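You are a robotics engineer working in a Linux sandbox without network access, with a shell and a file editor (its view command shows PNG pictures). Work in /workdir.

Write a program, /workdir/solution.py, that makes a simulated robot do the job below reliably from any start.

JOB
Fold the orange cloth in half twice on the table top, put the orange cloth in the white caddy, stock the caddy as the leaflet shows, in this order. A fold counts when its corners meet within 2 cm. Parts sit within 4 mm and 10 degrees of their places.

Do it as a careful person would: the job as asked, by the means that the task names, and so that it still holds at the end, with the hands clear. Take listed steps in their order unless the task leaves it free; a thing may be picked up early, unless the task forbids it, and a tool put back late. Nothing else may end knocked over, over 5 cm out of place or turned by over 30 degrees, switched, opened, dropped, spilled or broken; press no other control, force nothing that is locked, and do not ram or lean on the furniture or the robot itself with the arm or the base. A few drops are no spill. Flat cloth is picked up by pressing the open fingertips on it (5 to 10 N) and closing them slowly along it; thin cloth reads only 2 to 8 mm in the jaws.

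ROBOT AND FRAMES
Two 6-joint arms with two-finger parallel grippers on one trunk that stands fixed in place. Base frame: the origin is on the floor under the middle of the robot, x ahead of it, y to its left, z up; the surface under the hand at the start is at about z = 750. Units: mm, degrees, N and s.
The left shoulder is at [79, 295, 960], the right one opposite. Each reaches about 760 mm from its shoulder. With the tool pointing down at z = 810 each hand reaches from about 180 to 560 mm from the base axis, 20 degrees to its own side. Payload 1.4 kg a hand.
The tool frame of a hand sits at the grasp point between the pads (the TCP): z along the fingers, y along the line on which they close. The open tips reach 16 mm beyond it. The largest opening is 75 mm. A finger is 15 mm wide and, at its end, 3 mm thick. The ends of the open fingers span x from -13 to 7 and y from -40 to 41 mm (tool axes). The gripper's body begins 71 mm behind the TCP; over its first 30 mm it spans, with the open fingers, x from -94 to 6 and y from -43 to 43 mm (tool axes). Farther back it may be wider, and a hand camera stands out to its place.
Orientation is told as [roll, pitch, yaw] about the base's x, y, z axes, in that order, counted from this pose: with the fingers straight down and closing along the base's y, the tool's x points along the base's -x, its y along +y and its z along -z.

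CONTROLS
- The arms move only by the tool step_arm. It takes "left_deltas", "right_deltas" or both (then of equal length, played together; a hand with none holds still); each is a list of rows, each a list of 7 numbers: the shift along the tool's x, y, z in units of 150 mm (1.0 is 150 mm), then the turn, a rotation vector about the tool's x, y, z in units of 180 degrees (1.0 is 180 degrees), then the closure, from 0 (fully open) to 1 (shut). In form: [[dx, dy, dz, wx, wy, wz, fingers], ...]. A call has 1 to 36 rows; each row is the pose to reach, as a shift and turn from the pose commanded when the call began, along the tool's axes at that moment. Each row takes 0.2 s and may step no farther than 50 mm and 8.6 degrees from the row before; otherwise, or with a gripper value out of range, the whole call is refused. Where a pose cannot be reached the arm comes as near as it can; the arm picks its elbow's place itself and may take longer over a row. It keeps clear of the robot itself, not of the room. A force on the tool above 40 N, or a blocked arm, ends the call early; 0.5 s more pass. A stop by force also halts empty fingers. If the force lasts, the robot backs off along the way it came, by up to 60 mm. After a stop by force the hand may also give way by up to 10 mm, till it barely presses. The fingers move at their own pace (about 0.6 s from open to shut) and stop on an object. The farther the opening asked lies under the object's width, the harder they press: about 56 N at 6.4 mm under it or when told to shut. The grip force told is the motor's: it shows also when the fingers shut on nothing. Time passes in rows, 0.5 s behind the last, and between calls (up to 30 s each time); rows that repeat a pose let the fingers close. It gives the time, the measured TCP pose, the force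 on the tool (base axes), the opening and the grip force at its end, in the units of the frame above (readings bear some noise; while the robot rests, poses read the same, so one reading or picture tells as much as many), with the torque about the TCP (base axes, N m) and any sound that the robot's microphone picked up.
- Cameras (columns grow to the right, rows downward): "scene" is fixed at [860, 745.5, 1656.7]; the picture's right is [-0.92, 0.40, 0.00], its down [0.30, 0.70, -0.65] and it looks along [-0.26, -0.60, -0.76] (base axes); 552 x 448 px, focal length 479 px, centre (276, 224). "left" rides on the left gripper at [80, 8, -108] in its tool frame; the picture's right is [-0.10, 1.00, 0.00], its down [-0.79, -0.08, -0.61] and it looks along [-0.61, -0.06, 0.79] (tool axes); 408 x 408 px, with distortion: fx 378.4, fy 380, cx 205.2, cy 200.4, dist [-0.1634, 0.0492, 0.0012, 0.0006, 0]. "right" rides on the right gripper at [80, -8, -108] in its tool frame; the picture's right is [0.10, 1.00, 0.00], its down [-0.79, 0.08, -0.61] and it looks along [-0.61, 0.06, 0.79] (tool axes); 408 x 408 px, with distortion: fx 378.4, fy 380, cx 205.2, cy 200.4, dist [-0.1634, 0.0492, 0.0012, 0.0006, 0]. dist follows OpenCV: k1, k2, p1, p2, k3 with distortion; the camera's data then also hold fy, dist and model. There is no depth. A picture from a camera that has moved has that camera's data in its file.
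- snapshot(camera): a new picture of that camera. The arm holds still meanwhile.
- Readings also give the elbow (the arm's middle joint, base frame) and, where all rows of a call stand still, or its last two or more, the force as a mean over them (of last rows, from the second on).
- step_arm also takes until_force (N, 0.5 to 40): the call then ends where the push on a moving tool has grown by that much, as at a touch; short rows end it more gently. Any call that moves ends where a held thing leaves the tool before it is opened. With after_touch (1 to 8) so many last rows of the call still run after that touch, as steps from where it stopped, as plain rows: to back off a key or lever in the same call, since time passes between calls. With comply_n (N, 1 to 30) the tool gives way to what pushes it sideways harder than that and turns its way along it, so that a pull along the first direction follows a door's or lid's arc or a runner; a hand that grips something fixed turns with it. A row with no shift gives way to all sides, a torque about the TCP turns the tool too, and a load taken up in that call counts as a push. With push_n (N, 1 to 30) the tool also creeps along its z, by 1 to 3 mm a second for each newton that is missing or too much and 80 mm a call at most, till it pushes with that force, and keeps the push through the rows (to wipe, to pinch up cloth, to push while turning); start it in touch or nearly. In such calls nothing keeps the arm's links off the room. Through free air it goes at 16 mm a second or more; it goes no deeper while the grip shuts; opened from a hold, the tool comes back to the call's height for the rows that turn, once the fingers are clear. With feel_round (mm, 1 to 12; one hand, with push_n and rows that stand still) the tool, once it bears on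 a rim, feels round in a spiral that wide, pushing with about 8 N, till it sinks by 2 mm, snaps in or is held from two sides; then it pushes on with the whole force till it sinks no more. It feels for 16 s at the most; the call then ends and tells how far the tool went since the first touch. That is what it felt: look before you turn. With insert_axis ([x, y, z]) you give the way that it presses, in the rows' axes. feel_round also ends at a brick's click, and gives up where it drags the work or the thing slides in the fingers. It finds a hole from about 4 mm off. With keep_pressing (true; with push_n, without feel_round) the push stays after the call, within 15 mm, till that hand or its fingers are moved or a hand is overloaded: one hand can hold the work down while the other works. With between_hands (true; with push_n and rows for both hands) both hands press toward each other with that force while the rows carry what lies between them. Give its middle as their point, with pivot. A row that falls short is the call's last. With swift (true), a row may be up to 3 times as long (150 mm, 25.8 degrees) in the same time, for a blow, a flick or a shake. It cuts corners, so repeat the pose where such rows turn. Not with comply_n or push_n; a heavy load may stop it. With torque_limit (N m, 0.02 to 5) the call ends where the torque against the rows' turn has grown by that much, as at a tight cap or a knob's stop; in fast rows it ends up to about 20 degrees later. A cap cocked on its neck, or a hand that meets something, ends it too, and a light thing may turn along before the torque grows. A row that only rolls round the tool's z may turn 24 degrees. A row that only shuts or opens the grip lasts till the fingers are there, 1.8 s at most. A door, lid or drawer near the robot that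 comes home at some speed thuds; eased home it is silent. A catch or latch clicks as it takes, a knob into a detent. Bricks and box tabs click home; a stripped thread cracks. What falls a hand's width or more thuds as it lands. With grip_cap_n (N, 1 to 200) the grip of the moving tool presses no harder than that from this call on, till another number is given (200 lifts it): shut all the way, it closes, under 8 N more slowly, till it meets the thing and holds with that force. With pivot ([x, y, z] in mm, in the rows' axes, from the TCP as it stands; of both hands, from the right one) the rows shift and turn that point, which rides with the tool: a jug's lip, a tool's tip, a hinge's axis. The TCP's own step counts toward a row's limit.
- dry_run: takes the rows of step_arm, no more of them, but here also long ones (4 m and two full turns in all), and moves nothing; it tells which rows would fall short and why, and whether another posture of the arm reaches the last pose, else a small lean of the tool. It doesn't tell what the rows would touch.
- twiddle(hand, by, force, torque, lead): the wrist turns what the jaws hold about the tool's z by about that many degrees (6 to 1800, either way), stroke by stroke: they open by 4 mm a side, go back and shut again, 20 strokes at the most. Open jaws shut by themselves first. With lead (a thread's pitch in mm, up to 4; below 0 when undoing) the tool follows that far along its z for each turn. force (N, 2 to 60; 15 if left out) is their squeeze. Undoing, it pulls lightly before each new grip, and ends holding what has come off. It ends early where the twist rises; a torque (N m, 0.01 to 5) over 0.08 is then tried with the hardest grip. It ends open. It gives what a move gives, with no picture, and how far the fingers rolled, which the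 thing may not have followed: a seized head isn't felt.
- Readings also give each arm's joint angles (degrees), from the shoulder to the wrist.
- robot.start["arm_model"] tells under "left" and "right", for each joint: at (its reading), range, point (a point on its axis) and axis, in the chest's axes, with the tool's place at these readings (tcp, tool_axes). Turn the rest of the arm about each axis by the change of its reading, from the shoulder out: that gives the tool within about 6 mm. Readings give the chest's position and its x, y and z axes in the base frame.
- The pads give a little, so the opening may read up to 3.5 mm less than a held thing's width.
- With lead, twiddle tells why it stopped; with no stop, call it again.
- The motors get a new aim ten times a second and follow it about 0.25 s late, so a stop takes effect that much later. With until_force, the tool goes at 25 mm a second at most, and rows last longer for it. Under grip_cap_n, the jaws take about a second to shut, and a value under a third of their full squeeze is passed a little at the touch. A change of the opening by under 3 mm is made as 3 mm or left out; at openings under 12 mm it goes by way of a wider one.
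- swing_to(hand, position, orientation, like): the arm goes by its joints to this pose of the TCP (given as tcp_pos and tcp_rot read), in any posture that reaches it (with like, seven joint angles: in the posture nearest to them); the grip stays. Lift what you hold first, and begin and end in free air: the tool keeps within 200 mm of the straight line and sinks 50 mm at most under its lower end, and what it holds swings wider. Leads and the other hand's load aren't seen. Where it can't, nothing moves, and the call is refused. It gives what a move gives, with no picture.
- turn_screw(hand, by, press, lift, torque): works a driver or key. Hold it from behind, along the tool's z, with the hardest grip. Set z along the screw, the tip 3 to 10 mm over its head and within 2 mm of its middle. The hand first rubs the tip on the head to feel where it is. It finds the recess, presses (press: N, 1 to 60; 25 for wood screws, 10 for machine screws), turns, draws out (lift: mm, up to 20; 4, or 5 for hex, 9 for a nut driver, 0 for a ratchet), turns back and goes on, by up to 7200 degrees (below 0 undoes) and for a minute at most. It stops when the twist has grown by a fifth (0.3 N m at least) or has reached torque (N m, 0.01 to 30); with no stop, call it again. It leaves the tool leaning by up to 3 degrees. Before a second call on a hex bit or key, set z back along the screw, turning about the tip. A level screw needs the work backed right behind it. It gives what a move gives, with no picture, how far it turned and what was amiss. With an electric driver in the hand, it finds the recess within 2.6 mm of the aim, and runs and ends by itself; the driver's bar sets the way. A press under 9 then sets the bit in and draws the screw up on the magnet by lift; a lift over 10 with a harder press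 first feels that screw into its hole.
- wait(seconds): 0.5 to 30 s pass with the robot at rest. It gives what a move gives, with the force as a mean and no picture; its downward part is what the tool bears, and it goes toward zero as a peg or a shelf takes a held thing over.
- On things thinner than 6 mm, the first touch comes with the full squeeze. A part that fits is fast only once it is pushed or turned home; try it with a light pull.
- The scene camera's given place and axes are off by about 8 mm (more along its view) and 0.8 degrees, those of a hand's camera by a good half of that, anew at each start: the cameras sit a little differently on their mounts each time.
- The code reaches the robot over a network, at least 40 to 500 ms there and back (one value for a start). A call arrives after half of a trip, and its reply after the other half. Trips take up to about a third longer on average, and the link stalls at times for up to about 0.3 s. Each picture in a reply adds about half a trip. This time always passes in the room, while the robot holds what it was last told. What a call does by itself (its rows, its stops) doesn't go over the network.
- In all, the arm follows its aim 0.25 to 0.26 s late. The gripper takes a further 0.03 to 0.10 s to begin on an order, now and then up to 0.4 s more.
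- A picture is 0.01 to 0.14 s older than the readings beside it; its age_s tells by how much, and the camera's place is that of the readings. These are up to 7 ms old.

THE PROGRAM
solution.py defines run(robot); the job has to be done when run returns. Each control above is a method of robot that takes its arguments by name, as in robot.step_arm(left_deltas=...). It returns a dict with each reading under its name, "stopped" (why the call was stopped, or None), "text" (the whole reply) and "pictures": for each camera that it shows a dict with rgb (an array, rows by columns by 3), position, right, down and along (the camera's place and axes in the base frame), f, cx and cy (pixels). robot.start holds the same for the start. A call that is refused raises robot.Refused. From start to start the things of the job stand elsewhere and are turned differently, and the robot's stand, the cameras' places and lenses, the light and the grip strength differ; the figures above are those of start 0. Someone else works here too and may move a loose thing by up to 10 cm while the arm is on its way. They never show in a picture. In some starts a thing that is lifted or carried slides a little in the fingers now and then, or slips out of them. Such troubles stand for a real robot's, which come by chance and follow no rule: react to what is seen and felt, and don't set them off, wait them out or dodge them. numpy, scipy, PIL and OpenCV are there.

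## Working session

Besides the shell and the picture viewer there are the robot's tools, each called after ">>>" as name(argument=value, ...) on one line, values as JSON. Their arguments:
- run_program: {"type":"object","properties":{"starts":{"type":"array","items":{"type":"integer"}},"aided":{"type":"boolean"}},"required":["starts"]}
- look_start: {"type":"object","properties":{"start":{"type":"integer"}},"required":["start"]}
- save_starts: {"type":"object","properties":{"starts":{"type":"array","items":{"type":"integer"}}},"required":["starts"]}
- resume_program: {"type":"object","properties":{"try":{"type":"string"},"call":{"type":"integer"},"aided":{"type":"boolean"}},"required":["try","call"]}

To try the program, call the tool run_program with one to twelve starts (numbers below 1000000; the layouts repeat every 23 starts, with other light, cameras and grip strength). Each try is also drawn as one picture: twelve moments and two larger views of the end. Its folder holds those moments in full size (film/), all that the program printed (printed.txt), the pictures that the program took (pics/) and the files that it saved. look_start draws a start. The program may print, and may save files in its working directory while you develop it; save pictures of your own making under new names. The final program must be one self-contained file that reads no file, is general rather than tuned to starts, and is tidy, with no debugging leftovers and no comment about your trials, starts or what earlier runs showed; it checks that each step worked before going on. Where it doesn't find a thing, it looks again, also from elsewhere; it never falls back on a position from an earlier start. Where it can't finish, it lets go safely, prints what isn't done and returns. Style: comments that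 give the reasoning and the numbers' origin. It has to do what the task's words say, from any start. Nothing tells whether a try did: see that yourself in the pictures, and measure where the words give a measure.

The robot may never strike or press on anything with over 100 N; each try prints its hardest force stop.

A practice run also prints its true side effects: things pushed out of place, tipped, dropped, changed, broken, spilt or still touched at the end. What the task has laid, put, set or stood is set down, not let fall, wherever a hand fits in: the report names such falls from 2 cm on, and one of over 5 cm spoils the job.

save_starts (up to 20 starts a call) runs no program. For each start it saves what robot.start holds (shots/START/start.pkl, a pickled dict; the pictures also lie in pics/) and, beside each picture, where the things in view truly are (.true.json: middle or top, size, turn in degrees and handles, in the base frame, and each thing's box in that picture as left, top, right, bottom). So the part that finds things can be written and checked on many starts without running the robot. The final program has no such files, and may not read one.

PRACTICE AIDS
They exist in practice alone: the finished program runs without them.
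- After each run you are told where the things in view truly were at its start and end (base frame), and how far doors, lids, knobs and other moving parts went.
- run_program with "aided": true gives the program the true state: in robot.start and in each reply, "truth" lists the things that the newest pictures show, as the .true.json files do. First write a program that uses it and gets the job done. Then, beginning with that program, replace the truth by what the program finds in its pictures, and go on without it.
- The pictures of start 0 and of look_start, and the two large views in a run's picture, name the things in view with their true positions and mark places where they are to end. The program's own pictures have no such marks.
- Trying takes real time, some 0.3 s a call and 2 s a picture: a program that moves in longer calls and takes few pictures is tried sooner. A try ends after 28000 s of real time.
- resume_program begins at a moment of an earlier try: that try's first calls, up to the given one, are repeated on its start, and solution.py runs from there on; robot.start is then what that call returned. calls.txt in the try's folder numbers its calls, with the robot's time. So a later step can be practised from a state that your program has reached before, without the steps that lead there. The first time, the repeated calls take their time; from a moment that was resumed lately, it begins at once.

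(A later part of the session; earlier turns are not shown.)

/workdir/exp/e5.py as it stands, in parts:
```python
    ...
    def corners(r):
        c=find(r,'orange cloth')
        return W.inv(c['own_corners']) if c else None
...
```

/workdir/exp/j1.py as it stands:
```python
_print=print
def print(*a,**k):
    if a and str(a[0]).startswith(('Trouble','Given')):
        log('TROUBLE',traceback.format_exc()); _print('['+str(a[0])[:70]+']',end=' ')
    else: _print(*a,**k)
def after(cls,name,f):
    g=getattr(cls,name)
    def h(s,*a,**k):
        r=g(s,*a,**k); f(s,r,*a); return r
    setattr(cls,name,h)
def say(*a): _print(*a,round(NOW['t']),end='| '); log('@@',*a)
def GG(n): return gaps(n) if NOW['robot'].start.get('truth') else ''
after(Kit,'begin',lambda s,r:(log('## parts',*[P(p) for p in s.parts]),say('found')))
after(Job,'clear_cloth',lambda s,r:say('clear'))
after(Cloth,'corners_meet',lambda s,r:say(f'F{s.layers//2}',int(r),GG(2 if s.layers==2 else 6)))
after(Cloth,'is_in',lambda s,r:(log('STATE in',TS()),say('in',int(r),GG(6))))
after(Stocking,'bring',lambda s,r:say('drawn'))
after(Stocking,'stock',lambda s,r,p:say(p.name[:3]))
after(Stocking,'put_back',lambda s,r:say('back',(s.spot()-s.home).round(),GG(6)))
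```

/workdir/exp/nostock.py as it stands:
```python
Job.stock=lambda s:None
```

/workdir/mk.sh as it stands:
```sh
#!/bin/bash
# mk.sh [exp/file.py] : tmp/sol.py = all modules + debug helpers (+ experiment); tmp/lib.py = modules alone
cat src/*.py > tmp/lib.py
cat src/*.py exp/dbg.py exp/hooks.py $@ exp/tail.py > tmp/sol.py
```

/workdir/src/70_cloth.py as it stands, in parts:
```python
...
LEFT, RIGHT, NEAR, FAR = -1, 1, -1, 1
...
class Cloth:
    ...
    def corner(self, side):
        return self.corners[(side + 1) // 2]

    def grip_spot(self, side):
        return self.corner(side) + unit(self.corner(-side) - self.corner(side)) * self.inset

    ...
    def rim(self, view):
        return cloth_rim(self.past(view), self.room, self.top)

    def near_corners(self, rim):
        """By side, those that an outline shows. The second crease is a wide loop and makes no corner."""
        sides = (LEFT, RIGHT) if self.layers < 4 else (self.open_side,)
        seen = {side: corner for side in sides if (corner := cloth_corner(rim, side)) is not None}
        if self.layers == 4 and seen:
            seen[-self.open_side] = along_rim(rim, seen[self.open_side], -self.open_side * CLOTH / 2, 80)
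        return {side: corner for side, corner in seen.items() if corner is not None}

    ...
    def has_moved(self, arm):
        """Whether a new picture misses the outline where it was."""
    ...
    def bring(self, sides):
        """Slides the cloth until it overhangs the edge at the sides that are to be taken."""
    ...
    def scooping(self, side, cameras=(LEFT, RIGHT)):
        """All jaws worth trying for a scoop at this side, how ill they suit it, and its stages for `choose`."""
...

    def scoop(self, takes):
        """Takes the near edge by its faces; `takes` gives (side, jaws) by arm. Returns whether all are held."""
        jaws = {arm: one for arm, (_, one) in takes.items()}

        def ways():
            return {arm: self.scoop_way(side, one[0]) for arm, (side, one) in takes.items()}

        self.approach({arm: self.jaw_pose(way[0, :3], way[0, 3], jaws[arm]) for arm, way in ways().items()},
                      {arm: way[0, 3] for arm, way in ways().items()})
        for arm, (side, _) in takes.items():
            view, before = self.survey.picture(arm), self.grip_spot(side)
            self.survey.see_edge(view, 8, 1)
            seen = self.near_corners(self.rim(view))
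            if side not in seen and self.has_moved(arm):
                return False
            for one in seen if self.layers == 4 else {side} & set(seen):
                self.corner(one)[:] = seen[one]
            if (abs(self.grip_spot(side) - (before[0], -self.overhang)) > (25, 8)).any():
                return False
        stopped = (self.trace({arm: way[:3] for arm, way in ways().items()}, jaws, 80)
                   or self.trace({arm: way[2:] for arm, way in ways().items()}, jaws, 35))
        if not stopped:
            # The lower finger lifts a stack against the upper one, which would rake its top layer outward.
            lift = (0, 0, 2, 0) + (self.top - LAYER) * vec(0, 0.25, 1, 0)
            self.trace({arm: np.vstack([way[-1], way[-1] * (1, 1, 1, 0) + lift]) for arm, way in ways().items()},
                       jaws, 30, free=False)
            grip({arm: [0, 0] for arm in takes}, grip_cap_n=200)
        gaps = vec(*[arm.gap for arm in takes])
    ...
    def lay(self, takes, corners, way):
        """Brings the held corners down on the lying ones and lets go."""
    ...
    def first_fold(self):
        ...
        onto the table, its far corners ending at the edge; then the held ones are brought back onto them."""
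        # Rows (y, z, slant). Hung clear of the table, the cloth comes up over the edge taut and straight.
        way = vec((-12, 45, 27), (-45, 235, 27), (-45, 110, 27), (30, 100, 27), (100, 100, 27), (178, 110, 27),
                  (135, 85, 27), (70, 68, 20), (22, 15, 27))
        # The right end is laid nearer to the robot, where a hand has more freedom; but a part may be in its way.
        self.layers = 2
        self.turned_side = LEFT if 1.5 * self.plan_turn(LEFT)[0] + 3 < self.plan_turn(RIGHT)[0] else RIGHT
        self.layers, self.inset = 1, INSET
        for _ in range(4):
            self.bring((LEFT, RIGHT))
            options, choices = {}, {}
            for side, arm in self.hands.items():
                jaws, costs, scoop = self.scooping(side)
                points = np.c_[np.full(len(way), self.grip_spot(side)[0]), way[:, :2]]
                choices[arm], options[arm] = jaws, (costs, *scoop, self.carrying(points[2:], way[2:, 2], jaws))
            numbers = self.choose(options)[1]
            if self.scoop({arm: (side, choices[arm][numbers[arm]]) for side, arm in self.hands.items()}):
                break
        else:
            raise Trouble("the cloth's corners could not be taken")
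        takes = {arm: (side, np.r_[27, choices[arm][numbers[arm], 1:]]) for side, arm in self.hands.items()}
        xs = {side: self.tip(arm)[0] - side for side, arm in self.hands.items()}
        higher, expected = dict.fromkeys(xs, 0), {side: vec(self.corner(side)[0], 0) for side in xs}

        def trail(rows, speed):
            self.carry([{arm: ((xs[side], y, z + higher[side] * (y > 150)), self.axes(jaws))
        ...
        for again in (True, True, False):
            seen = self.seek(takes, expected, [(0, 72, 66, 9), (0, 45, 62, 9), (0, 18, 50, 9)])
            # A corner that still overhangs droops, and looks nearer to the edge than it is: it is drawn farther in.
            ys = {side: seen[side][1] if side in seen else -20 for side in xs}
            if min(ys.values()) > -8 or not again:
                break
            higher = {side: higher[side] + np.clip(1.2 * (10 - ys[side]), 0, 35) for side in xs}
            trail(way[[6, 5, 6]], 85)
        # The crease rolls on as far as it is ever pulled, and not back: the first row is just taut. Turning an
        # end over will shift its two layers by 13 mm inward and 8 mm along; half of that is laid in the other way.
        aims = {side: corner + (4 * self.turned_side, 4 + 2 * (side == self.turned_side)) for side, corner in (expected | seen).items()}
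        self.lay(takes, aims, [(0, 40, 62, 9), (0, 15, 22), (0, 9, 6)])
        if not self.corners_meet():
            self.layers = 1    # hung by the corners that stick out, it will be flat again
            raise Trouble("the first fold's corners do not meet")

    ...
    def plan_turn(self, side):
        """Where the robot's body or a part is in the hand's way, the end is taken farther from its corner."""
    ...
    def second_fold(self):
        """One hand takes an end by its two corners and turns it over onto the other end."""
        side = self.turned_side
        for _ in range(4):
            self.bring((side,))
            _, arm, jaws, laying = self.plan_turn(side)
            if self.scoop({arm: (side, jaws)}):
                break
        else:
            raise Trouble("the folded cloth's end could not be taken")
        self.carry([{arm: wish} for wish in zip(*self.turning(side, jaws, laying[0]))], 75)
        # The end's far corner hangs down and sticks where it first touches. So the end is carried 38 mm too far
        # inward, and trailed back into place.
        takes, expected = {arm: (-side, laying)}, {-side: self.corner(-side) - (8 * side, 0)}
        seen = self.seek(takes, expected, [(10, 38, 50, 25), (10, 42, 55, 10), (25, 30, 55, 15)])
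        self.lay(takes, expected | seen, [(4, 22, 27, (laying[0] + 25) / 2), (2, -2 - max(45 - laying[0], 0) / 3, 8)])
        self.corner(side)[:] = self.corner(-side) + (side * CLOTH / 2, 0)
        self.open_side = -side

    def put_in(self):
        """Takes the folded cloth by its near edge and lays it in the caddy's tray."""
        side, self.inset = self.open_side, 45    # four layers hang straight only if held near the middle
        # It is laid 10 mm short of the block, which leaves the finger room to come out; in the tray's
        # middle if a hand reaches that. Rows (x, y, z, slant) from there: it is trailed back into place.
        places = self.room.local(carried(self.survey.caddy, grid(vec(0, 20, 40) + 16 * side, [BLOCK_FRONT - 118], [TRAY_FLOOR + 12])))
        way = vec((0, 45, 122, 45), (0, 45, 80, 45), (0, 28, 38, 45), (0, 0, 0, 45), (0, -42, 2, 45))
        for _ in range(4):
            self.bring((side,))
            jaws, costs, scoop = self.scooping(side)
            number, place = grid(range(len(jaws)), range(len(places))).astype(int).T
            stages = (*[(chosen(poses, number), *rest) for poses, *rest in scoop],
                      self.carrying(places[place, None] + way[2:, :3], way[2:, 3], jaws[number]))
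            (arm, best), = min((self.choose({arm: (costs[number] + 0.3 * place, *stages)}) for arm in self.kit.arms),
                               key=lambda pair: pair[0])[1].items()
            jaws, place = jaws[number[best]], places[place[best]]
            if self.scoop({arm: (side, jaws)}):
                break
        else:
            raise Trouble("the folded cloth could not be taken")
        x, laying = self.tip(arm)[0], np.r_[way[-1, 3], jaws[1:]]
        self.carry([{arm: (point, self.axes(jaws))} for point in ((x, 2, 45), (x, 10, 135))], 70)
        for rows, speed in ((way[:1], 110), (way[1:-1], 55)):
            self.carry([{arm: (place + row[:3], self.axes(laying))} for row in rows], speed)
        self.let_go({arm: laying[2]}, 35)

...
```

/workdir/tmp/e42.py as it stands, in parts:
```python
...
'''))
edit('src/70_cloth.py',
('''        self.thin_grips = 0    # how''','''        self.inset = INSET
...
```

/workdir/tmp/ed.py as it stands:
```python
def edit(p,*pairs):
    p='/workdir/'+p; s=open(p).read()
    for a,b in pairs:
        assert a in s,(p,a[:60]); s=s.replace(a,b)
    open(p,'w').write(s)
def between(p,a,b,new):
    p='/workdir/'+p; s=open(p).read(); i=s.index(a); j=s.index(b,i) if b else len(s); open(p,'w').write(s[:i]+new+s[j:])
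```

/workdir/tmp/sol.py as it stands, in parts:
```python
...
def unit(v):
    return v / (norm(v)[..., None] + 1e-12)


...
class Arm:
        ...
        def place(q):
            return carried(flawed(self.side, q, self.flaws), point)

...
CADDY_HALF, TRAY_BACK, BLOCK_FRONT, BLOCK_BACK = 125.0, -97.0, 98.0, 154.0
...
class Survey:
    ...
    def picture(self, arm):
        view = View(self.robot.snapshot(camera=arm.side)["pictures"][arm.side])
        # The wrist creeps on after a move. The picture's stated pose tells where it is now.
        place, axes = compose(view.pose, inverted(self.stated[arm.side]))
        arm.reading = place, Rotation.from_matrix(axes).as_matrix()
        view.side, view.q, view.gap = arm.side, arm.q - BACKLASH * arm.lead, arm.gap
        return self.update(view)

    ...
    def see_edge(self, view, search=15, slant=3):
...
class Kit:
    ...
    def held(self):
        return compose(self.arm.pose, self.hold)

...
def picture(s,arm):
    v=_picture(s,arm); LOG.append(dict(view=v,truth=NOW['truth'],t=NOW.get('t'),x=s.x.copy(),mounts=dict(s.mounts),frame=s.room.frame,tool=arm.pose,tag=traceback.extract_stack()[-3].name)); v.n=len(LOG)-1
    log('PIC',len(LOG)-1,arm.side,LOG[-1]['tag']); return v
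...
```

View /workdir/tmp/a.png

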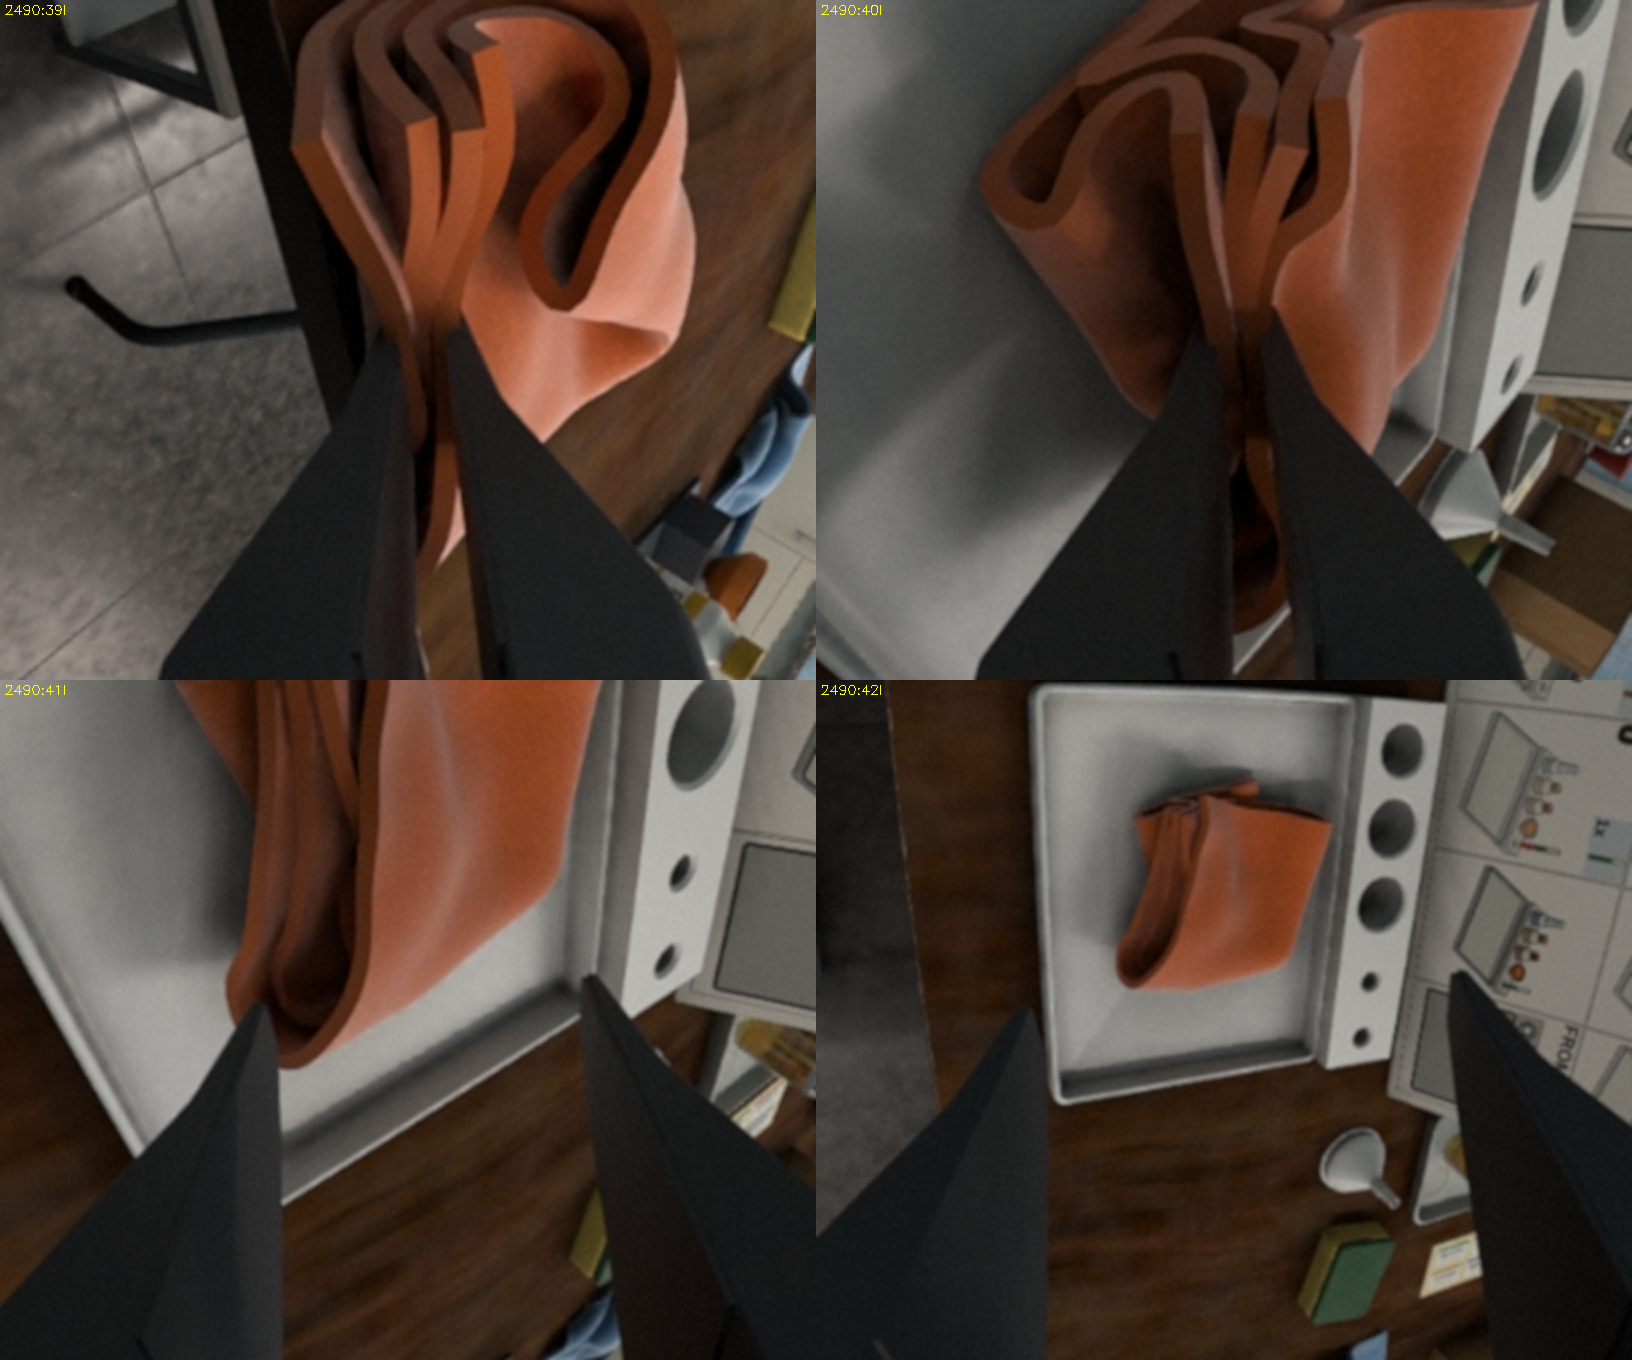

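```bash
cd /workdir/tmp; cat > e43.py <<'EOF'
from ed import *
edit('src/70_cloth.py',
('''    def scoop(self, takes):
        """Takes the near edge by its faces; `takes` gives (side, jaws) by arm. Returns whether all are held."""''',
'''    def scoop(self, takes, wary):
        """Takes the near edge by its faces; `takes` gives (side, jaws) by arm. Returns whether all are held.
        A close look refines the corners. If it disagrees with their measure, a `wary` hand does not try."""'''),
('''            view, before = self.survey.picture(arm), self.grip_spot(side)
            self.survey.see_edge(view, 8, 1)
            seen = self.near_corners(self.rim(view))
            if side not in seen and self.has_moved(arm):
                return False
            for one in seen if self.layers == 4 else {side} & set(seen):
                self.corner(one)[:] = seen[one]
            if (abs(self.grip_spot(side) - (before[0], -self.overhang)) > (25, 8)).any():
                return False
''','''            view, measured, wanted = self.survey.picture(arm), self.corners.copy(), (self.grip_spot(side)[0], -self.overhang)
            self.survey.see_edge(view, 8, 1)
            seen = self.near_corners(self.rim(view))
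            for one in seen if self.layers == 4 else {side} & set(seen):
                self.corner(one)[:] = seen[one]
            if side not in seen or (abs(self.grip_spot(side) - wanted) > (15, 8)).any():
                self.corners = measured
                if wary and side in seen or self.has_moved(arm):
                    return False
'''),
('''        for _ in range(4):
            self.bring((LEFT, RIGHT))''','''        for attempt in range(5):
            self.bring((LEFT, RIGHT))'''),
('''for side, arm in self.hands.items()}):
                break''','''for side, arm in self.hands.items()}, attempt == 0):
                break'''),
('''        for _ in range(4):
            self.bring((side,))
            _, arm, jaws, laying = self.plan_turn(side)
            if self.scoop({arm: (side, jaws)}):''','''        for attempt in range(5):
            self.bring((side,))
            _, arm, jaws, laying = self.plan_turn(side)
            if self.scoop({arm: (side, jaws)}, attempt == 0):'''),
('''        for _ in range(4):
            self.bring((side,))
            jaws, costs, scoop = self.scooping(side)''','''        for attempt in range(5):
            self.bring((side,))
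            jaws, costs, scoop = self.scooping(side)'''),
('''            if self.scoop({arm: (side, jaws)}):''','''            if self.scoop({arm: (side, jaws)}, attempt == 0):'''),
('''        # The crease rolls on as far as it is ever pulled, and not back: the first row is just taut. Turning an
        # end over will shift its two layers by 13 mm inward and 8 mm along; half of that is laid in the other way.
        aims = {side: corner + (4 * self.turned_side, 4 + 2 * (side == self.turned_side)) for side, corner in (expected | seen).items()}
        self.lay(takes, aims, [(0, 40, 62, 9), (0, 15, 22), (0, 9, 6)])
''','''        # Turning an end over will shift its two layers by 15 mm inward and 8 mm along; half of that is laid in
        # the other way. Let go, the corners come to lie 30 mm from the fingertips' place, square to the crease.
        lying = expected | seen
        shift = 4 * self.turned_side - 30 * unit(lying[RIGHT] - lying[LEFT])[1]
        aims = {side: corner + (shift, 6 * (side == self.turned_side)) for side, corner in lying.items()}
        # The crease rolls on as far as it is ever pulled, and not back: the first row is just taut.
        self.lay(takes, aims, [(0, 42, 62, 9), (0, 15, 22), (0, 8, 6)])
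'''),
('''So the end is carried 38 mm too far
        # inward, and trailed back into place.''','''So the end is carried 45 mm too far
        # inward, and trailed back into place.'''),
('''[(10, 38, 50, 25), (10, 42, 55, 10), (25, 30, 55, 15)])''','''[(10, 32, 50, 25), (10, 38, 55, 10), (25, 28, 55, 15)])'''),
('''[(4, 22, 27, (laying[0] + 25) / 2), (2, -2 - max(45 - laying[0], 0) / 3, 8)])''','''[(3, 13, 27, (laying[0] + 25) / 2), (0, -13 - max(45 - laying[0], 0) / 3, 8)])'''),
('''        # It is laid 10 mm short of the block, which leaves the finger room to come out; in the tray's
        # middle if a hand reaches that. Rows (x, y, z, slant) from there: it is trailed back into place.
''','''        # It is laid 15 mm short of the block, which leaves the finger room to come out; in the tray's middle
        # if a hand reaches that. Rows (x, y, z, slant) from there: the hand moves back from the moment that the
        # hanging edge touches, or this would curl under.
'''),
('[BLOCK_FRONT - 118]','[BLOCK_FRONT - 126]'),
('((0, 45, 122, 45), (0, 45, 80, 45), (0, 28, 38, 45), (0, 0, 0, 45), (0, -42, 2, 45))','((0, 76, 122, 45), (0, 62, 95, 45), (0, 24, 42, 45), (0, 0, 0, 45), (0, -42, 2, 45))'),
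)
EOF
python e43.py; cd ..; grep -n "scoop" exp/hooks.py; ./mk.sh exp/j1.py exp/nostock.py; (python fake.py 0 3 6 16 20 4 5 1) 2>&1 | tail -12 | cut -c1-250
```

```text
49:_scoop=Cloth.scoop
50:def scoop(s,takes):
51:    r=_scoop(s,takes); log('## scoop',r,[(a.side[0],t[0],t[1],a.gap,s.tip(a),s.hooks.get(a)) for a,t in takes.items()]); print('s',*[a.gap for a in takes],end=' ')
52:    state('scooped',next(iter(takes)))
54:Cloth.scoop=scoop
found 14| clear 41| CRASH TypeError('scoop() takes 2 positional arguments but 3 were given')
6 time 65 cpu 5.9
found 15| clear 91| CRASH TypeError('scoop() takes 2 positional arguments but 3 were given')
16 time 114 cpu 11.0
found 14| clear 64| CRASH TypeError('scoop() takes 2 positional arguments but 3 were given')
20 time 91 cpu 6.7
found 13| clear 40| CRASH TypeError('scoop() takes 2 positional arguments but 3 were given')
4 time 69 cpu 5.7
found 12| clear 42| CRASH TypeError('scoop() takes 2 positional arguments but 3 were given')
5 time 69 cpu 5.8
found 14| clear 36| CRASH TypeError('scoop() takes 2 positional arguments but 3 were given')
1 time 61 cpu 5.5
```

```bash
cd /workdir; sed -i 's/^def scoop(s,takes):/def scoop(s,takes,wary):/; s/r=_scoop(s,takes);/r=_scoop(s,takes,wary);/' exp/hooks.py; ./mk.sh exp/j1.py exp/nostock.py; (python fake.py 0 3 6 16 20 4 5 1) 2>&1 | tail -16 | cut -c1-250; cp tmp/sol.py solution.py; nproc
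```

```text
found 13| clear 38| s 2.7 2.7 s 5.4 s 10.8 in 0 [242, 246, 248, 216, 338, 334] 254| Not done: spray in its hole, refill bottle in its hole, water bottle in its hole, funnel in its hole, brush in its hole
0 time 262 cpu 9.6
found 12| clear 12| s 2.7 2.7 s 5.4 s 10.8 in 0 [242, 246, 249, 216, 338, 334] 223| Not done: spray in its hole, refill bottle in its hole, water bottle in its hole, funnel in its hole, brush in its hole
3 time 231 cpu 10.5
found 14| clear 41| s 2.7 2.7 s 5.4 s 10.8 in 0 [242, 245, 248, 216, 338, 335] 249| Not done: spray in its hole, refill bottle in its hole, water bottle in its hole, funnel in its hole, brush in its hole
6 time 253 cpu 9.4
found 15| clear 91| s 2.7 2.7 s 5.4 s 10.8 in 0 [243, 246, 248, 216, 339, 335] 299| Not done: spray in its hole, refill bottle in its hole, water bottle in its hole, funnel in its hole, brush in its hole
16 time 306 cpu 14.7
found 14| clear 64| s 2.7 2.7 s 5.4 s 10.8 in 0 [242, 246, 248, 215, 338, 334] 293| Not done: spray in its hole, refill bottle in its hole, water bottle in its hole, funnel in its hole, brush in its hole
20 time 299 cpu 10.9
found 13| clear 40| s 2.7 2.7 s 5.4 s 10.8 in 0 [242, 246, 249, 216, 339, 334] 254| Not done: spray in its hole, refill bottle in its hole, water bottle in its hole, funnel in its hole, brush in its hole
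4 time 261 cpu 9.4
found 12| clear 42| s 2.7 2.7 s 5.4 s 10.8 in 0 [243, 245, 249, 215, 338, 334] 264| Not done: spray in its hole, refill bottle in its hole, water bottle in its hole, funnel in its hole, brush in its hole
5 time 271 cpu 10.0
found 14| clear 36| s 2.7 2.7 s 5.4 s 10.8 in 0 [243, 246, 249, 216, 339, 335] 244| Not done: spray in its hole, refill bottle in its hole, water bottle in its hole, funnel in its hole, brush in its hole
1 time 250 cpu 9.3
2
```

>>> run_program(starts=[2507,2515,2526,2511,2514,2523,2524,2527], aided=true)

```text
start 2507: the program ran to its end; ended at 395 s after 168 calls; force stops 0; side effects: none; picture: runs/043_start2507/film.png
truly, at the start (base frame, mm): orange cloth middle [488.0, 83.0, 754.0], its own corners [[494.0, 257.0, 754.0], [314.0, 86.0, 753.0], [494.0, -81.0, 753.0], [648.0, 70.0, 753.0]], 97% lying open; table top top [885.0, 37.0, 750.0], turned -45.0 degrees; white caddy top [723.0, 281.0, 754.0], turned -135.0 degrees; sealed blue spray middle [315.0, 48.0, 814.0], turned -55.0 degrees; small refill bottle middle [352.0, -32.0, 800.0], turned -54.0 degrees; small water bottle middle [290.0, -35.0, 800.0], turned -44.0 degrees; orange funnel middle [390.0, -91.0, 787.0], turned -54.0 degrees; neck brush middle [336.0, -130.0, 812.0], turned -54.0 degrees; wiping cloth middle [429.0, -272.0, 760.0], its own corners [[439.0, -219.0, 753.0], [548.0, -248.0, 753.0], [481.0, -316.0, 760.0], [297.0, -264.0, 767.0]], 65% lying open; bottle carton lid middle [569.0, -457.0, 878.0], turned to -0.0 degrees (shut 0.0, open 150.0); kit board middle [329.0, -55.0, 769.0], turned -144.0 degrees; bottle carton middle [576.0, -449.0, 814.0], turned -45.0 degrees; sponge middle [580.0, -99.0, 766.0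]; small funnel middle [665.0, -7.0, 784.0], turned -45.0 degrees
truly, at the end (base frame, mm): orange cloth middle [730.0, 287.0, 772.0], its own corners [[728.0, 361.0, 778.0], [735.0, 363.0, 783.0], [720.0, 364.0, 789.0], [729.0, 365.0, 770.0]], 25% lying open; white caddy top [723.0, 281.0, 754.0], turned -135.0 degrees; sealed blue spray middle [270.0, -208.0, 808.0], turned -55.0 degrees; small refill bottle middle [352.0, -32.0, 800.0], turned -54.0 degrees; small water bottle middle [290.0, -35.0, 800.0], turned -44.0 degrees; orange funnel middle [390.0, -91.0, 787.0], turned -54.0 degrees; neck brush middle [336.0, -130.0, 812.0], turned -54.0 degrees; bottle carton lid middle [569.0, -457.0, 878.0], turned to -0.0 degrees (shut 0.0, open 150.0); wiping cloth middle [429.0, -272.0, 760.0], its own corners [[439.0, -219.0, 753.0], [548.0, -248.0, 753.0], [481.0, -316.0, 760.0], [297.0, -264.0, 767.0]], 65% lying open; bottle carton middle [576.0, -449.0, 814.0], turned -45.0 degrees
truly, parts that move: bottle carton lid turns from 0 (shut) to 150 (open) degrees: -0 at the start, -0 to -0 on the way, -0 at the end; black spray button slides from 0 (shut) to 6 (open) mm: -0 at the start, -0 to -0 on the way, -0 at the end; white spray button slides from 0 (shut) to 6 (open) mm: -0 at the start, -0 to -0 on the way, -0 at the end
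found 47| clear 76| s 2.2 2.5 F1 1 [8, 15] 236| s 5.3 F2 1 [9, 6, 3, 12, 4, 7] 349| s 8.7 in 1 [4, 15, 7, 9, 9, 6] 392| Not done: spray in its hole, refill bottle in its hole, water bottle in its hole, funnel in its hole, brush in its hole

start 2515: the program ran to its end; ended at 272 s after 143 calls; force stops 0; side effects: none; picture: runs/043_start2515/film.png
truly, at the start (base frame, mm): orange cloth middle [515.0, 10.0, 754.0], its own corners [[518.0, 184.0, 754.0], [340.0, 11.0, 753.0], [523.0, -154.0, 753.0], [674.0, -1.0, 753.0]], 97% lying open; table top top [885.0, -34.0, 750.0], turned -45.0 degrees; white caddy top [723.0, 210.0, 754.0], turned -135.0 degrees; sealed blue spray middle [287.0, -175.0, 814.0], turned -39.0 degrees; small refill bottle middle [338.0, -135.0, 800.0], turned -66.0 degrees; small water bottle middle [273.0, -100.0, 800.0], turned 128.0 degrees; orange funnel middle [458.0, -160.0, 781.0], turned -48.0 degrees; neck brush middle [340.0, -220.0, 812.0], turned -39.0 degrees; kit board middle [313.0, -150.0, 769.0], turned -129.0 degrees; wiping cloth middle [429.0, -343.0, 760.0], its own corners [[440.0, -290.0, 753.0], [548.0, -319.0, 753.0], [481.0, -387.0, 760.0], [297.0, -335.0, 767.0]], 65% lying open; sponge middle [580.0, -169.0, 766.0]; small funnel middle [665.0, -78.0, 784.0], turned -45.0 degrees; label middle [635.0, -333.0, 751.0], turned -45.0 degrees; black spray button middle [740.0, -172.0, 863.0], slid to -0.0 (shut 0.0, open 6.0)
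truly, at the end (base frame, mm): orange cloth middle [733.0, 214.0, 771.0], its own corners [[743.0, 284.0, 764.0], [749.0, 291.0, 769.0], [732.0, 288.0, 772.0], [738.0, 291.0, 757.0]], 25% lying open; table top top [885.0, -34.0, 750.0], turned -45.0 degrees; white caddy top [723.0, 210.0, 754.0], turned -135.0 degrees; sealed blue spray middle [287.0, -175.0, 814.0], turned -39.0 degrees; small refill bottle middle [338.0, -135.0, 800.0], turned -66.0 degrees; small water bottle middle [273.0, -100.0, 800.0], turned 128.0 degrees; orange funnel middle [458.0, -160.0, 781.0], turned -48.0 degrees; neck brush middle [340.0, -220.0, 812.0], turned -39.0 degrees; wiping cloth middle [429.0, -343.0, 760.0], its own corners [[440.0, -290.0, 753.0], [548.0, -319.0, 753.0], [481.0, -387.0, 760.0], [297.0, -335.0, 767.0]], 65% lying open; bottle carton lid middle [569.0, -527.0, 878.0], turned to -0.0 degrees (shut 0.0, open 150.0); kit board middle [313.0, -150.0, 769.0], turned -129.0 degrees; bottle carton middle [576.0, -519.0, 814.0], turned -45.0 degrees
truly, parts that move: black spray button slides from 0 (shut) to 6 (open) mm: -0 at the start, -0 to -0 on the way, -0 at the end; white spray button slides from 0 (shut) to 6 (open) mm: -0 at the start, -0 to -0 on the way, -0 at the end; bottle carton lid turns from 0 (shut) to 150 (open) degrees: -0 at the start, -0 to -0 on the way, -0 at the end
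found 40| clear 40| s 2.5 2.5 F1 1 [9, 10] 150| s 6.4 F2 1 [7, 5, 4, 9, 2, 5] 227| s 8.4 in 1 [9, 17, 9, 7, 12, 11] 269| Not done: spray in its hole, refill bottle in its hole, water bottle in its hole, funnel in its hole, brush in its hole

start 2526: the program ran to its end; ended at 269 s after 134 calls; force stops 0; side effects: none; picture: runs/043_start2526/film.png
truly, at the start (base frame, mm): orange cloth middle [499.0, -45.0, 754.0], its own corners [[507.0, 129.0, 754.0], [324.0, -39.0, 753.0], [502.0, -210.0, 753.0], [658.0, -61.0, 753.0]], 98% lying open; table top top [885.0, -105.0, 750.0], turned -45.0 degrees; white caddy top [723.0, 139.0, 754.0], turned -135.0 degrees; sealed blue spray middle [342.0, -245.0, 814.0], turned 96.0 degrees; small refill bottle middle [280.0, -201.0, 800.0], turned -169.0 degrees; small water bottle middle [304.0, -123.0, 800.0], turned 76.0 degrees; orange funnel middle [376.0, -161.0, 787.0], turned -3.0 degrees; neck brush middle [375.0, -286.0, 812.0], turned -42.0 degrees; kit board middle [353.0, -214.0, 769.0], turned -132.0 degrees; wiping cloth middle [429.0, -414.0, 760.0], its own corners [[439.0, -360.0, 753.0], [548.0, -390.0, 753.0], [480.0, -458.0, 760.0], [297.0, -405.0, 767.0]], 65% lying open; sponge middle [580.0, -240.0, 766.0]; small funnel middle [665.0, -148.0, 784.0], turned -45.0 degrees; black spray button middle [740.0, -243.0, 863.0], slid to -0.0 (shut 0.0, open 6.0); label middle [635.0, -404.0, 751.0], turned -45.0 degrees; sprayer middle [740.0, -243.0, 806.0], turned -5.0 degrees; label middle [659.0, -380.0, 751.0], turned -45.0 degrees
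truly, at the end (base frame, mm): orange cloth middle [734.0, 139.0, 769.0], its own corners [[739.0, 213.0, 762.0], [753.0, 215.0, 765.0], [744.0, 215.0, 771.0], [712.0, 226.0, 771.0]], 27% lying open; table top top [885.0, -105.0, 750.0], turned -45.0 degrees; white caddy top [723.0, 139.0, 754.0], turned -135.0 degrees; sealed blue spray middle [342.0, -245.0, 814.0], turned 96.0 degrees; small refill bottle middle [280.0, -201.0, 800.0], turned -169.0 degrees; small water bottle middle [258.0, -291.0, 794.0], turned 146.0 degrees; orange funnel middle [376.0, -161.0, 787.0], turned -3.0 degrees; neck brush middle [375.0, -286.0, 812.0], turned -42.0 degrees; wiping cloth middle [429.0, -414.0, 760.0], its own corners [[439.0, -360.0, 753.0], [548.0, -390.0, 753.0], [480.0, -458.0, 760.0], [297.0, -405.0, 767.0]], 65% lying open; kit board middle [353.0, -214.0, 769.0], turned -132.0 degrees; bottle carton lid middle [569.0, -598.0, 878.0], turned to -0.0 degrees (shut 0.0, open 150.0); bottle carton middle [576.0, -590.0, 814.0], turned -45.0 degrees
truly, parts that move: black spray button slides from 0 (shut) to 6 (open) mm: -0 at the start, -0 to -0 on the way, -0 at the end; bottle carton lid turns from 0 (shut) to 150 (open) degrees: -0 at the start, -0 to -0 on the way, -0 at the end; white spray button slides from 0 (shut) to 6 (open) mm: -0 at the start, -0 to -0 on the way, -0 at the end
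found 43| clear 66| s 2.2 2.2 F1 1 [5, 12] 157| s 4.4 F2 1 [6, 2, 6, 6, 5, 5] 232| s 8.0 in 1 [30, 9, 14, 34, 5, 42] 266| Not done: spray in its hole, refill bottle in its hole, water bottle in its hole, funnel in its hole, brush in its hole

start 2511: the program ran to its end; ended at 304 s after 146 calls; force stops 0; side effects: none; picture: runs/043_start2511/film.png
truly, at the start (base frame, mm): orange cloth middle [479.0, -26.0, 754.0], its own corners [[483.0, 149.0, 754.0], [305.0, -25.0, 753.0], [487.0, -190.0, 753.0], [639.0, -37.0, 753.0]], 97% lying open; white caddy top [688.0, 175.0, 754.0], turned -135.0 degrees; sealed blue spray middle [271.0, -231.0, 814.0], turned -171.0 degrees; small refill bottle middle [380.0, -70.0, 771.0], turned 67.0 degrees; small water bottle middle [293.0, -160.0, 800.0], turned -35.0 degrees; orange funnel middle [374.0, -209.0, 787.0], turned -44.0 degrees; neck brush middle [328.0, -257.0, 812.0], turned -44.0 degrees; kit board middle [308.0, -184.0, 769.0], turned -134.0 degrees; wiping cloth middle [394.0, -378.0, 760.0], its own corners [[404.0, -325.0, 753.0], [512.0, -355.0, 753.0], [445.0, -422.0, 760.0], [262.0, -370.0, 767.0]], 65% lying open; sponge middle [544.0, -205.0, 766.0]; small funnel middle [629.0, -113.0, 784.0], turned -45.0 degrees; label middle [599.0, -369.0, 751.0], turned -45.0 degrees; label middle [623.0, -345.0, 751.0], turned -45.0 degrees; black spray button middle [705.0, -207.0, 863.0], slid to -0.0 (shut 0.0, open 6.0); sprayer middle [705.0, -207.0, 806.0], turned -5.0 degrees; label backing card middle [629.0, -375.0, 750.0], turned -45.0 degrees
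truly, at the end (base frame, mm): orange cloth middle [696.0, 169.0, 769.0], its own corners [[702.0, 237.0, 762.0], [713.0, 251.0, 760.0], [702.0, 252.0, 769.0], [694.0, 245.0, 757.0]], 26% lying open; white caddy top [688.0, 175.0, 754.0], turned -135.0 degrees; sealed blue spray middle [271.0, -231.0, 814.0], turned -171.0 degrees; small refill bottle middle [247.0, -159.0, 800.0], turned -73.0 degrees; small water bottle middle [293.0, -160.0, 800.0], turned -35.0 degrees; orange funnel middle [374.0, -209.0, 787.0], turned -44.0 degrees; neck brush middle [328.0, -257.0, 812.0], turned -44.0 degrees; wiping cloth middle [394.0, -378.0, 760.0], its own corners [[404.0, -325.0, 753.0], [512.0, -355.0, 753.0], [445.0, -422.0, 760.0], [262.0, -370.0, 767.0]], 65% lying open; bottle carton lid middle [533.0, -563.0, 878.0], turned to -0.0 degrees (shut 0.0, open 150.0); kit board middle [308.0, -184.0, 769.0], turned -134.0 degrees; bottle carton middle [541.0, -555.0, 814.0], turned -45.0 degrees
truly, parts that move: black spray button slides from 0 (shut) to 6 (open) mm: -0 at the start, -0 to -0 on the way, -0 at the end; bottle carton lid turns from 0 (shut) to 150 (open) degrees: -0 at the start, -0 to -0 on the way, -0 at the end; white spray button slides from 0 (shut) to 6 (open) mm: -0 at the start, -0 to -0 on the way, -0 at the end
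found 47| clear 80| s 2.3 3.1 F1 1 [9, 21] 163| s 75.0 s 4.2 F2 1 [8, 7, 16, 5, 12, 11] 247| s 8.4 in 1 [11, 11, 18, 11, 15, 20] 301| Not done: spray in its hole, refill bottle in its hole, water bottle in its hole, funnel in its hole, brush in its hole

start 2514: the program ran to its end; ended at 299 s after 154 calls; force stops 0; side effects: none; picture: runs/043_start2514/film.png
truly, at the start (base frame, mm): orange cloth middle [549.0, 127.0, 754.0], its own corners [[557.0, 301.0, 754.0], [375.0, 132.0, 753.0], [553.0, -38.0, 753.0], [708.0, 111.0, 753.0]], 98% lying open; table top top [920.0, 72.0, 750.0], turned -45.0 degrees; white caddy top [759.0, 316.0, 754.0], turned -135.0 degrees; sealed blue spray middle [251.0, -78.0, 766.0], turned 121.0 degrees; small refill bottle middle [365.0, -24.0, 800.0], turned 66.0 degrees; small water bottle middle [318.0, 21.0, 800.0], turned 43.0 degrees; orange funnel middle [461.0, -35.0, 787.0], turned 46.0 degrees; neck brush middle [389.0, -107.0, 812.0], turned -59.0 degrees; bottle carton lid middle [604.0, -421.0, 878.0], turned to -0.0 degrees (shut 0.0, open 150.0); wiping cloth middle [465.0, -237.0, 760.0], its own corners [[475.0, -184.0, 753.0], [583.0, -213.0, 753.0], [516.0, -281.0, 760.0], [332.0, -229.0, 767.0]], 65% lying open; kit board middle [388.0, -32.0, 769.0], turned -149.0 degrees; bottle carton middle [612.0, -414.0, 814.0], turned -45.0 degrees
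truly, at the end (base frame, mm): orange cloth middle [752.0, 299.0, 770.0], its own corners [[763.0, 371.0, 771.0], [755.0, 378.0, 782.0], [742.0, 379.0, 790.0], [754.0, 376.0, 776.0]], 25% lying open; table top top [920.0, 72.0, 750.0], turned -45.0 degrees; white caddy top [759.0, 316.0, 754.0], turned -135.0 degrees; sealed blue spray middle [251.0, -78.0, 766.0], turned 121.0 degrees; small refill bottle middle [365.0, -24.0, 800.0], turned 66.0 degrees; small water bottle middle [318.0, 21.0, 800.0], turned 43.0 degrees; orange funnel middle [461.0, -35.0, 787.0], turned 46.0 degrees; neck brush middle [389.0, -107.0, 812.0], turned -59.0 degrees; bottle carton lid middle [604.0, -421.0, 878.0], turned to -0.0 degrees (shut 0.0, open 150.0); wiping cloth middle [465.0, -237.0, 760.0], its own corners [[475.0, -184.0, 753.0], [583.0, -213.0, 753.0], [516.0, -281.0, 760.0], [332.0, -229.0, 767.0]], 65% lying open; bottle carton middle [612.0, -414.0, 814.0], turned -45.0 degrees
truly, parts that move: bottle carton lid turns from 0 (shut) to 150 (open) degrees: -0 at the start, -0 to -0 on the way, -0 at the end; black spray button slides from 0 (shut) to 6 (open) mm: -0 at the start, -0 to -0 on the way, -0 at the end; white spray button slides from 0 (shut) to 6 (open) mm: -0 at the start, -0 to -0 on the way, -0 at the end
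found 40| clear 40| s 2.3 2.7 F1 1 [9, 17] 165| s 68.0 s 4.2 F2 1 [6, 10, 3, 12, 13, 5] 251| s 8.4 in 1 [10, 13, 11, 12, 22, 2] 297| Not done: spray in its hole, refill bottle in its hole, water bottle in its hole, funnel in its hole, brush in its hole

start 2523: the program ran to its end; ended at 424 s after 205 calls; force stops 0; side effects: none; picture: runs/043_start2523/film.png
truly, at the start (base frame, mm): orange cloth middle [487.0, -78.0, 754.0], its own corners [[488.0, 96.0, 754.0], [312.0, -79.0, 753.0], [496.0, -243.0, 753.0], [647.0, -88.0, 753.0]], 99% lying open; table top top [850.0, -140.0, 750.0], turned -45.0 degrees; white caddy top [688.0, 104.0, 754.0], turned -135.0 degrees; sealed blue spray middle [280.0, -300.0, 814.0], turned 26.0 degrees; small refill bottle middle [399.0, -157.0, 771.0], turned -50.0 degrees; small water bottle middle [271.0, -150.0, 800.0], turned 146.0 degrees; orange funnel middle [370.0, -274.0, 787.0], turned -48.0 degrees; neck brush middle [322.0, -318.0, 812.0], turned -48.0 degrees; kit board middle [306.0, -244.0, 769.0], turned -138.0 degrees; wiping cloth middle [394.0, -449.0, 760.0], its own corners [[404.0, -396.0, 753.0], [512.0, -425.0, 753.0], [445.0, -493.0, 760.0], [262.0, -441.0, 767.0]], 65% lying open; sponge middle [544.0, -276.0, 766.0]; small funnel middle [629.0, -184.0, 784.0], turned -45.0 degrees; label middle [599.0, -439.0, 751.0], turned -45.0 degrees; dust cap middle [705.0, -278.0, 862.0], turned -5.0 degrees; black spray button middle [705.0, -278.0, 863.0], slid to -0.0 (shut 0.0, open 6.0); label middle [623.0, -415.0, 751.0], turned -45.0 degrees
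truly, at the end (base frame, mm): orange cloth middle [707.0, 100.0, 773.0], its own corners [[706.0, 171.0, 770.0], [731.0, 176.0, 757.0], [724.0, 171.0, 769.0], [677.0, 167.0, 759.0]], 24% lying open; white caddy top [688.0, 104.0, 754.0], turned -135.0 degrees; sealed blue spray middle [280.0, -300.0, 814.0], turned 26.0 degrees; small refill bottle middle [265.0, -226.0, 800.0], turned 112.0 degrees; small water bottle middle [240.0, -385.0, 794.0], turned 170.0 degrees; orange funnel middle [370.0, -274.0, 787.0], turned -48.0 degrees; neck brush middle [322.0, -318.0, 812.0], turned -48.0 degrees; wiping cloth middle [394.0, -449.0, 760.0], its own corners [[404.0, -396.0, 753.0], [512.0, -425.0, 753.0], [445.0, -493.0, 760.0], [262.0, -441.0, 767.0]], 65% lying open; kit board middle [306.0, -244.0, 769.0], turned -138.0 degrees; bottle carton lid middle [533.0, -634.0, 878.0], turned to -0.0 degrees (shut 0.0, open 150.0); bottle carton middle [541.0, -626.0, 814.0], turned -45.0 degrees; sponge middle [544.0, -276.0, 766.0]
truly, parts that move: black spray button slides from 0 (shut) to 6 (open) mm: -0 at the start, -0 to -0 on the way, -0 at the end; bottle carton lid turns from 0 (shut) to 150 (open) degrees: -0 at the start, -0 to -0 on the way, -0 at the end; white spray button slides from 0 (shut) to 6 (open) mm: -0 at the start, -0 to -0 on the way, -0 at the end
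found 49| clear 134| s 2.5 3.4 F1 1 [9, 19] 233| s 75.0 s 4.2 F2 1 [8, 8, 27, 21, 22, 24] 370| s 8.9 in 1 [29, 9, 25, 47, 18, 55] 421| Not done: spray in its hole, refill bottle in its hole, water bottle in its hole, funnel in its hole, brush in its hole

start 2524: the program ran to its end; ended at 271 s after 136 calls; force stops 0; side effects: none; picture: runs/043_start2524/film.png
truly, at the start (base frame, mm): orange cloth middle [498.0, -82.0, 754.0], its own corners [[375.0, 41.0, 754.0], [376.0, -207.0, 753.0], [621.0, -190.0, 753.0], [616.0, 25.0, 753.0]], 97% lying open; table top top [800.0, 152.0, 750.0], turned 0.0 degrees; sealed blue spray middle [402.0, -267.0, 814.0], turned -135.0 degrees; small refill bottle middle [467.0, -237.0, 800.0], turned 64.0 degrees; small water bottle middle [417.0, -352.0, 800.0], turned -4.0 degrees; orange funnel middle [531.0, -246.0, 787.0], turned 12.0 degrees; neck brush middle [545.0, -311.0, 812.0], turned 12.0 degrees; kit board middle [474.0, -287.0, 769.0], turned -78.0 degrees; white caddy middle [541.0, 210.0, 768.0], turned -90.0 degrees
truly, at the end (base frame, mm): orange cloth middle [519.0, 220.0, 770.0], its own corners [[469.0, 269.0, 764.0], [473.0, 282.0, 770.0], [470.0, 271.0, 776.0], [461.0, 272.0, 757.0]], 26% lying open; table top top [800.0, 152.0, 750.0], turned 0.0 degrees; white caddy top [513.0, 210.0, 754.0], turned -90.0 degrees; sealed blue spray middle [547.0, -415.0, 808.0], turned -135.0 degrees; small refill bottle middle [467.0, -237.0, 800.0], turned 64.0 degrees; small water bottle middle [417.0, -352.0, 800.0], turned -4.0 degrees; orange funnel middle [531.0, -246.0, 787.0], turned 12.0 degrees; neck brush middle [545.0, -311.0, 812.0], turned 12.0 degrees;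 kit board middle [474.0, -287.0, 769.0], turned -78.0 degrees
truly, parts that move: black spray button slides from 0 (shut) to 6 (open) mm: -0 at the start, -0 to -0 on the way, -0 at the end; bottle carton lid turns from 0 (shut) to 150 (open) degrees: -0 at the start, -0 to -0 on the way, -0 at the end
found 46| clear 71| s 2.2 2.4 F1 1 [4, 9] 148| s 4.3 F2 1 [3, 9, 5, 14, 13, 5] 217| s 8.7 in 1 [9, 11, 14, 9, 2, 16] 266| Not done: spray in its hole, refill bottle in its hole, water bottle in its hole, funnel in its hole, brush in its hole

start 2527: the program ran to its end; ended at 438 s after 198 calls; force stops 0; side effects: none; picture: runs/043_start2527/film.png
truly, at the start (base frame, mm): orange cloth middle [432.0, 321.0, 754.0], its own corners [[313.0, 448.0, 754.0], [306.0, 200.0, 753.0], [552.0, 209.0, 753.0], [554.0, 424.0, 753.0]], 98% lying open; white caddy top [463.0, 610.0, 754.0], turned -90.0 degrees; sealed blue spray middle [426.0, 20.0, 814.0], turned -103.0 degrees; small refill bottle middle [407.0, 204.0, 771.0], turned -168.0 degrees; small water bottle middle [345.0, 113.0, 800.0], turned 118.0 degrees; orange funnel middle [495.0, 113.0, 787.0], turned 9.0 degrees; small funnel middle [625.0, 365.0, 784.0], turned 0.0 degrees; kit board middle [435.0, 75.0, 769.0], turned -81.0 degrees; sponge middle [630.0, 240.0, 766.0]; white caddy middle [491.0, 610.0, 768.0], turned -90.0 degrees; black spray button middle [745.0, 352.0, 863.0], slid to -0.0 (shut 0.0, open 6.0); sprayer middle [745.0, 352.0, 806.0], turned 40.0 degrees
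truly, at the end (base frame, mm): orange cloth middle [341.0, 400.0, 761.0], its own corners [[305.0, 462.0, 759.0], [269.0, 446.0, 732.0], [264.0, 435.0, 754.0], [308.0, 465.0, 753.0]], 30% lying open; white caddy top [463.0, 610.0, 754.0], turned -90.0 degrees; small water bottle middle [354.0, 99.0, 800.0], turned 114.0 degrees; white caddy middle [491.0, 610.0, 768.0], turned -90.0 degrees
truly, parts that move: black spray button slides from 0 (shut) to 6 (open) mm: -0 at the start, -0 to -0 on the way, -0 at the end
found 53| clear 85| s 2.6 3.8 F1 1 [11, 9] 178| s 74.8 s 7.0 F2 0 [7, 11, 37, 51, 44, 44] 392| [Trouble: -0.0013333333333331865 is not a number from 0 to 1] [Trouble: -0.0013333333333331865 is not a number from 0 to 1] [Given up: -0.0013333333333331865 is not a number from 0 to 1] Not done: second fold, cloth in the caddy, spray in its hole, refill bottle in its hole, water bottle in its hole, funnel in its hole, brush in its hole
```

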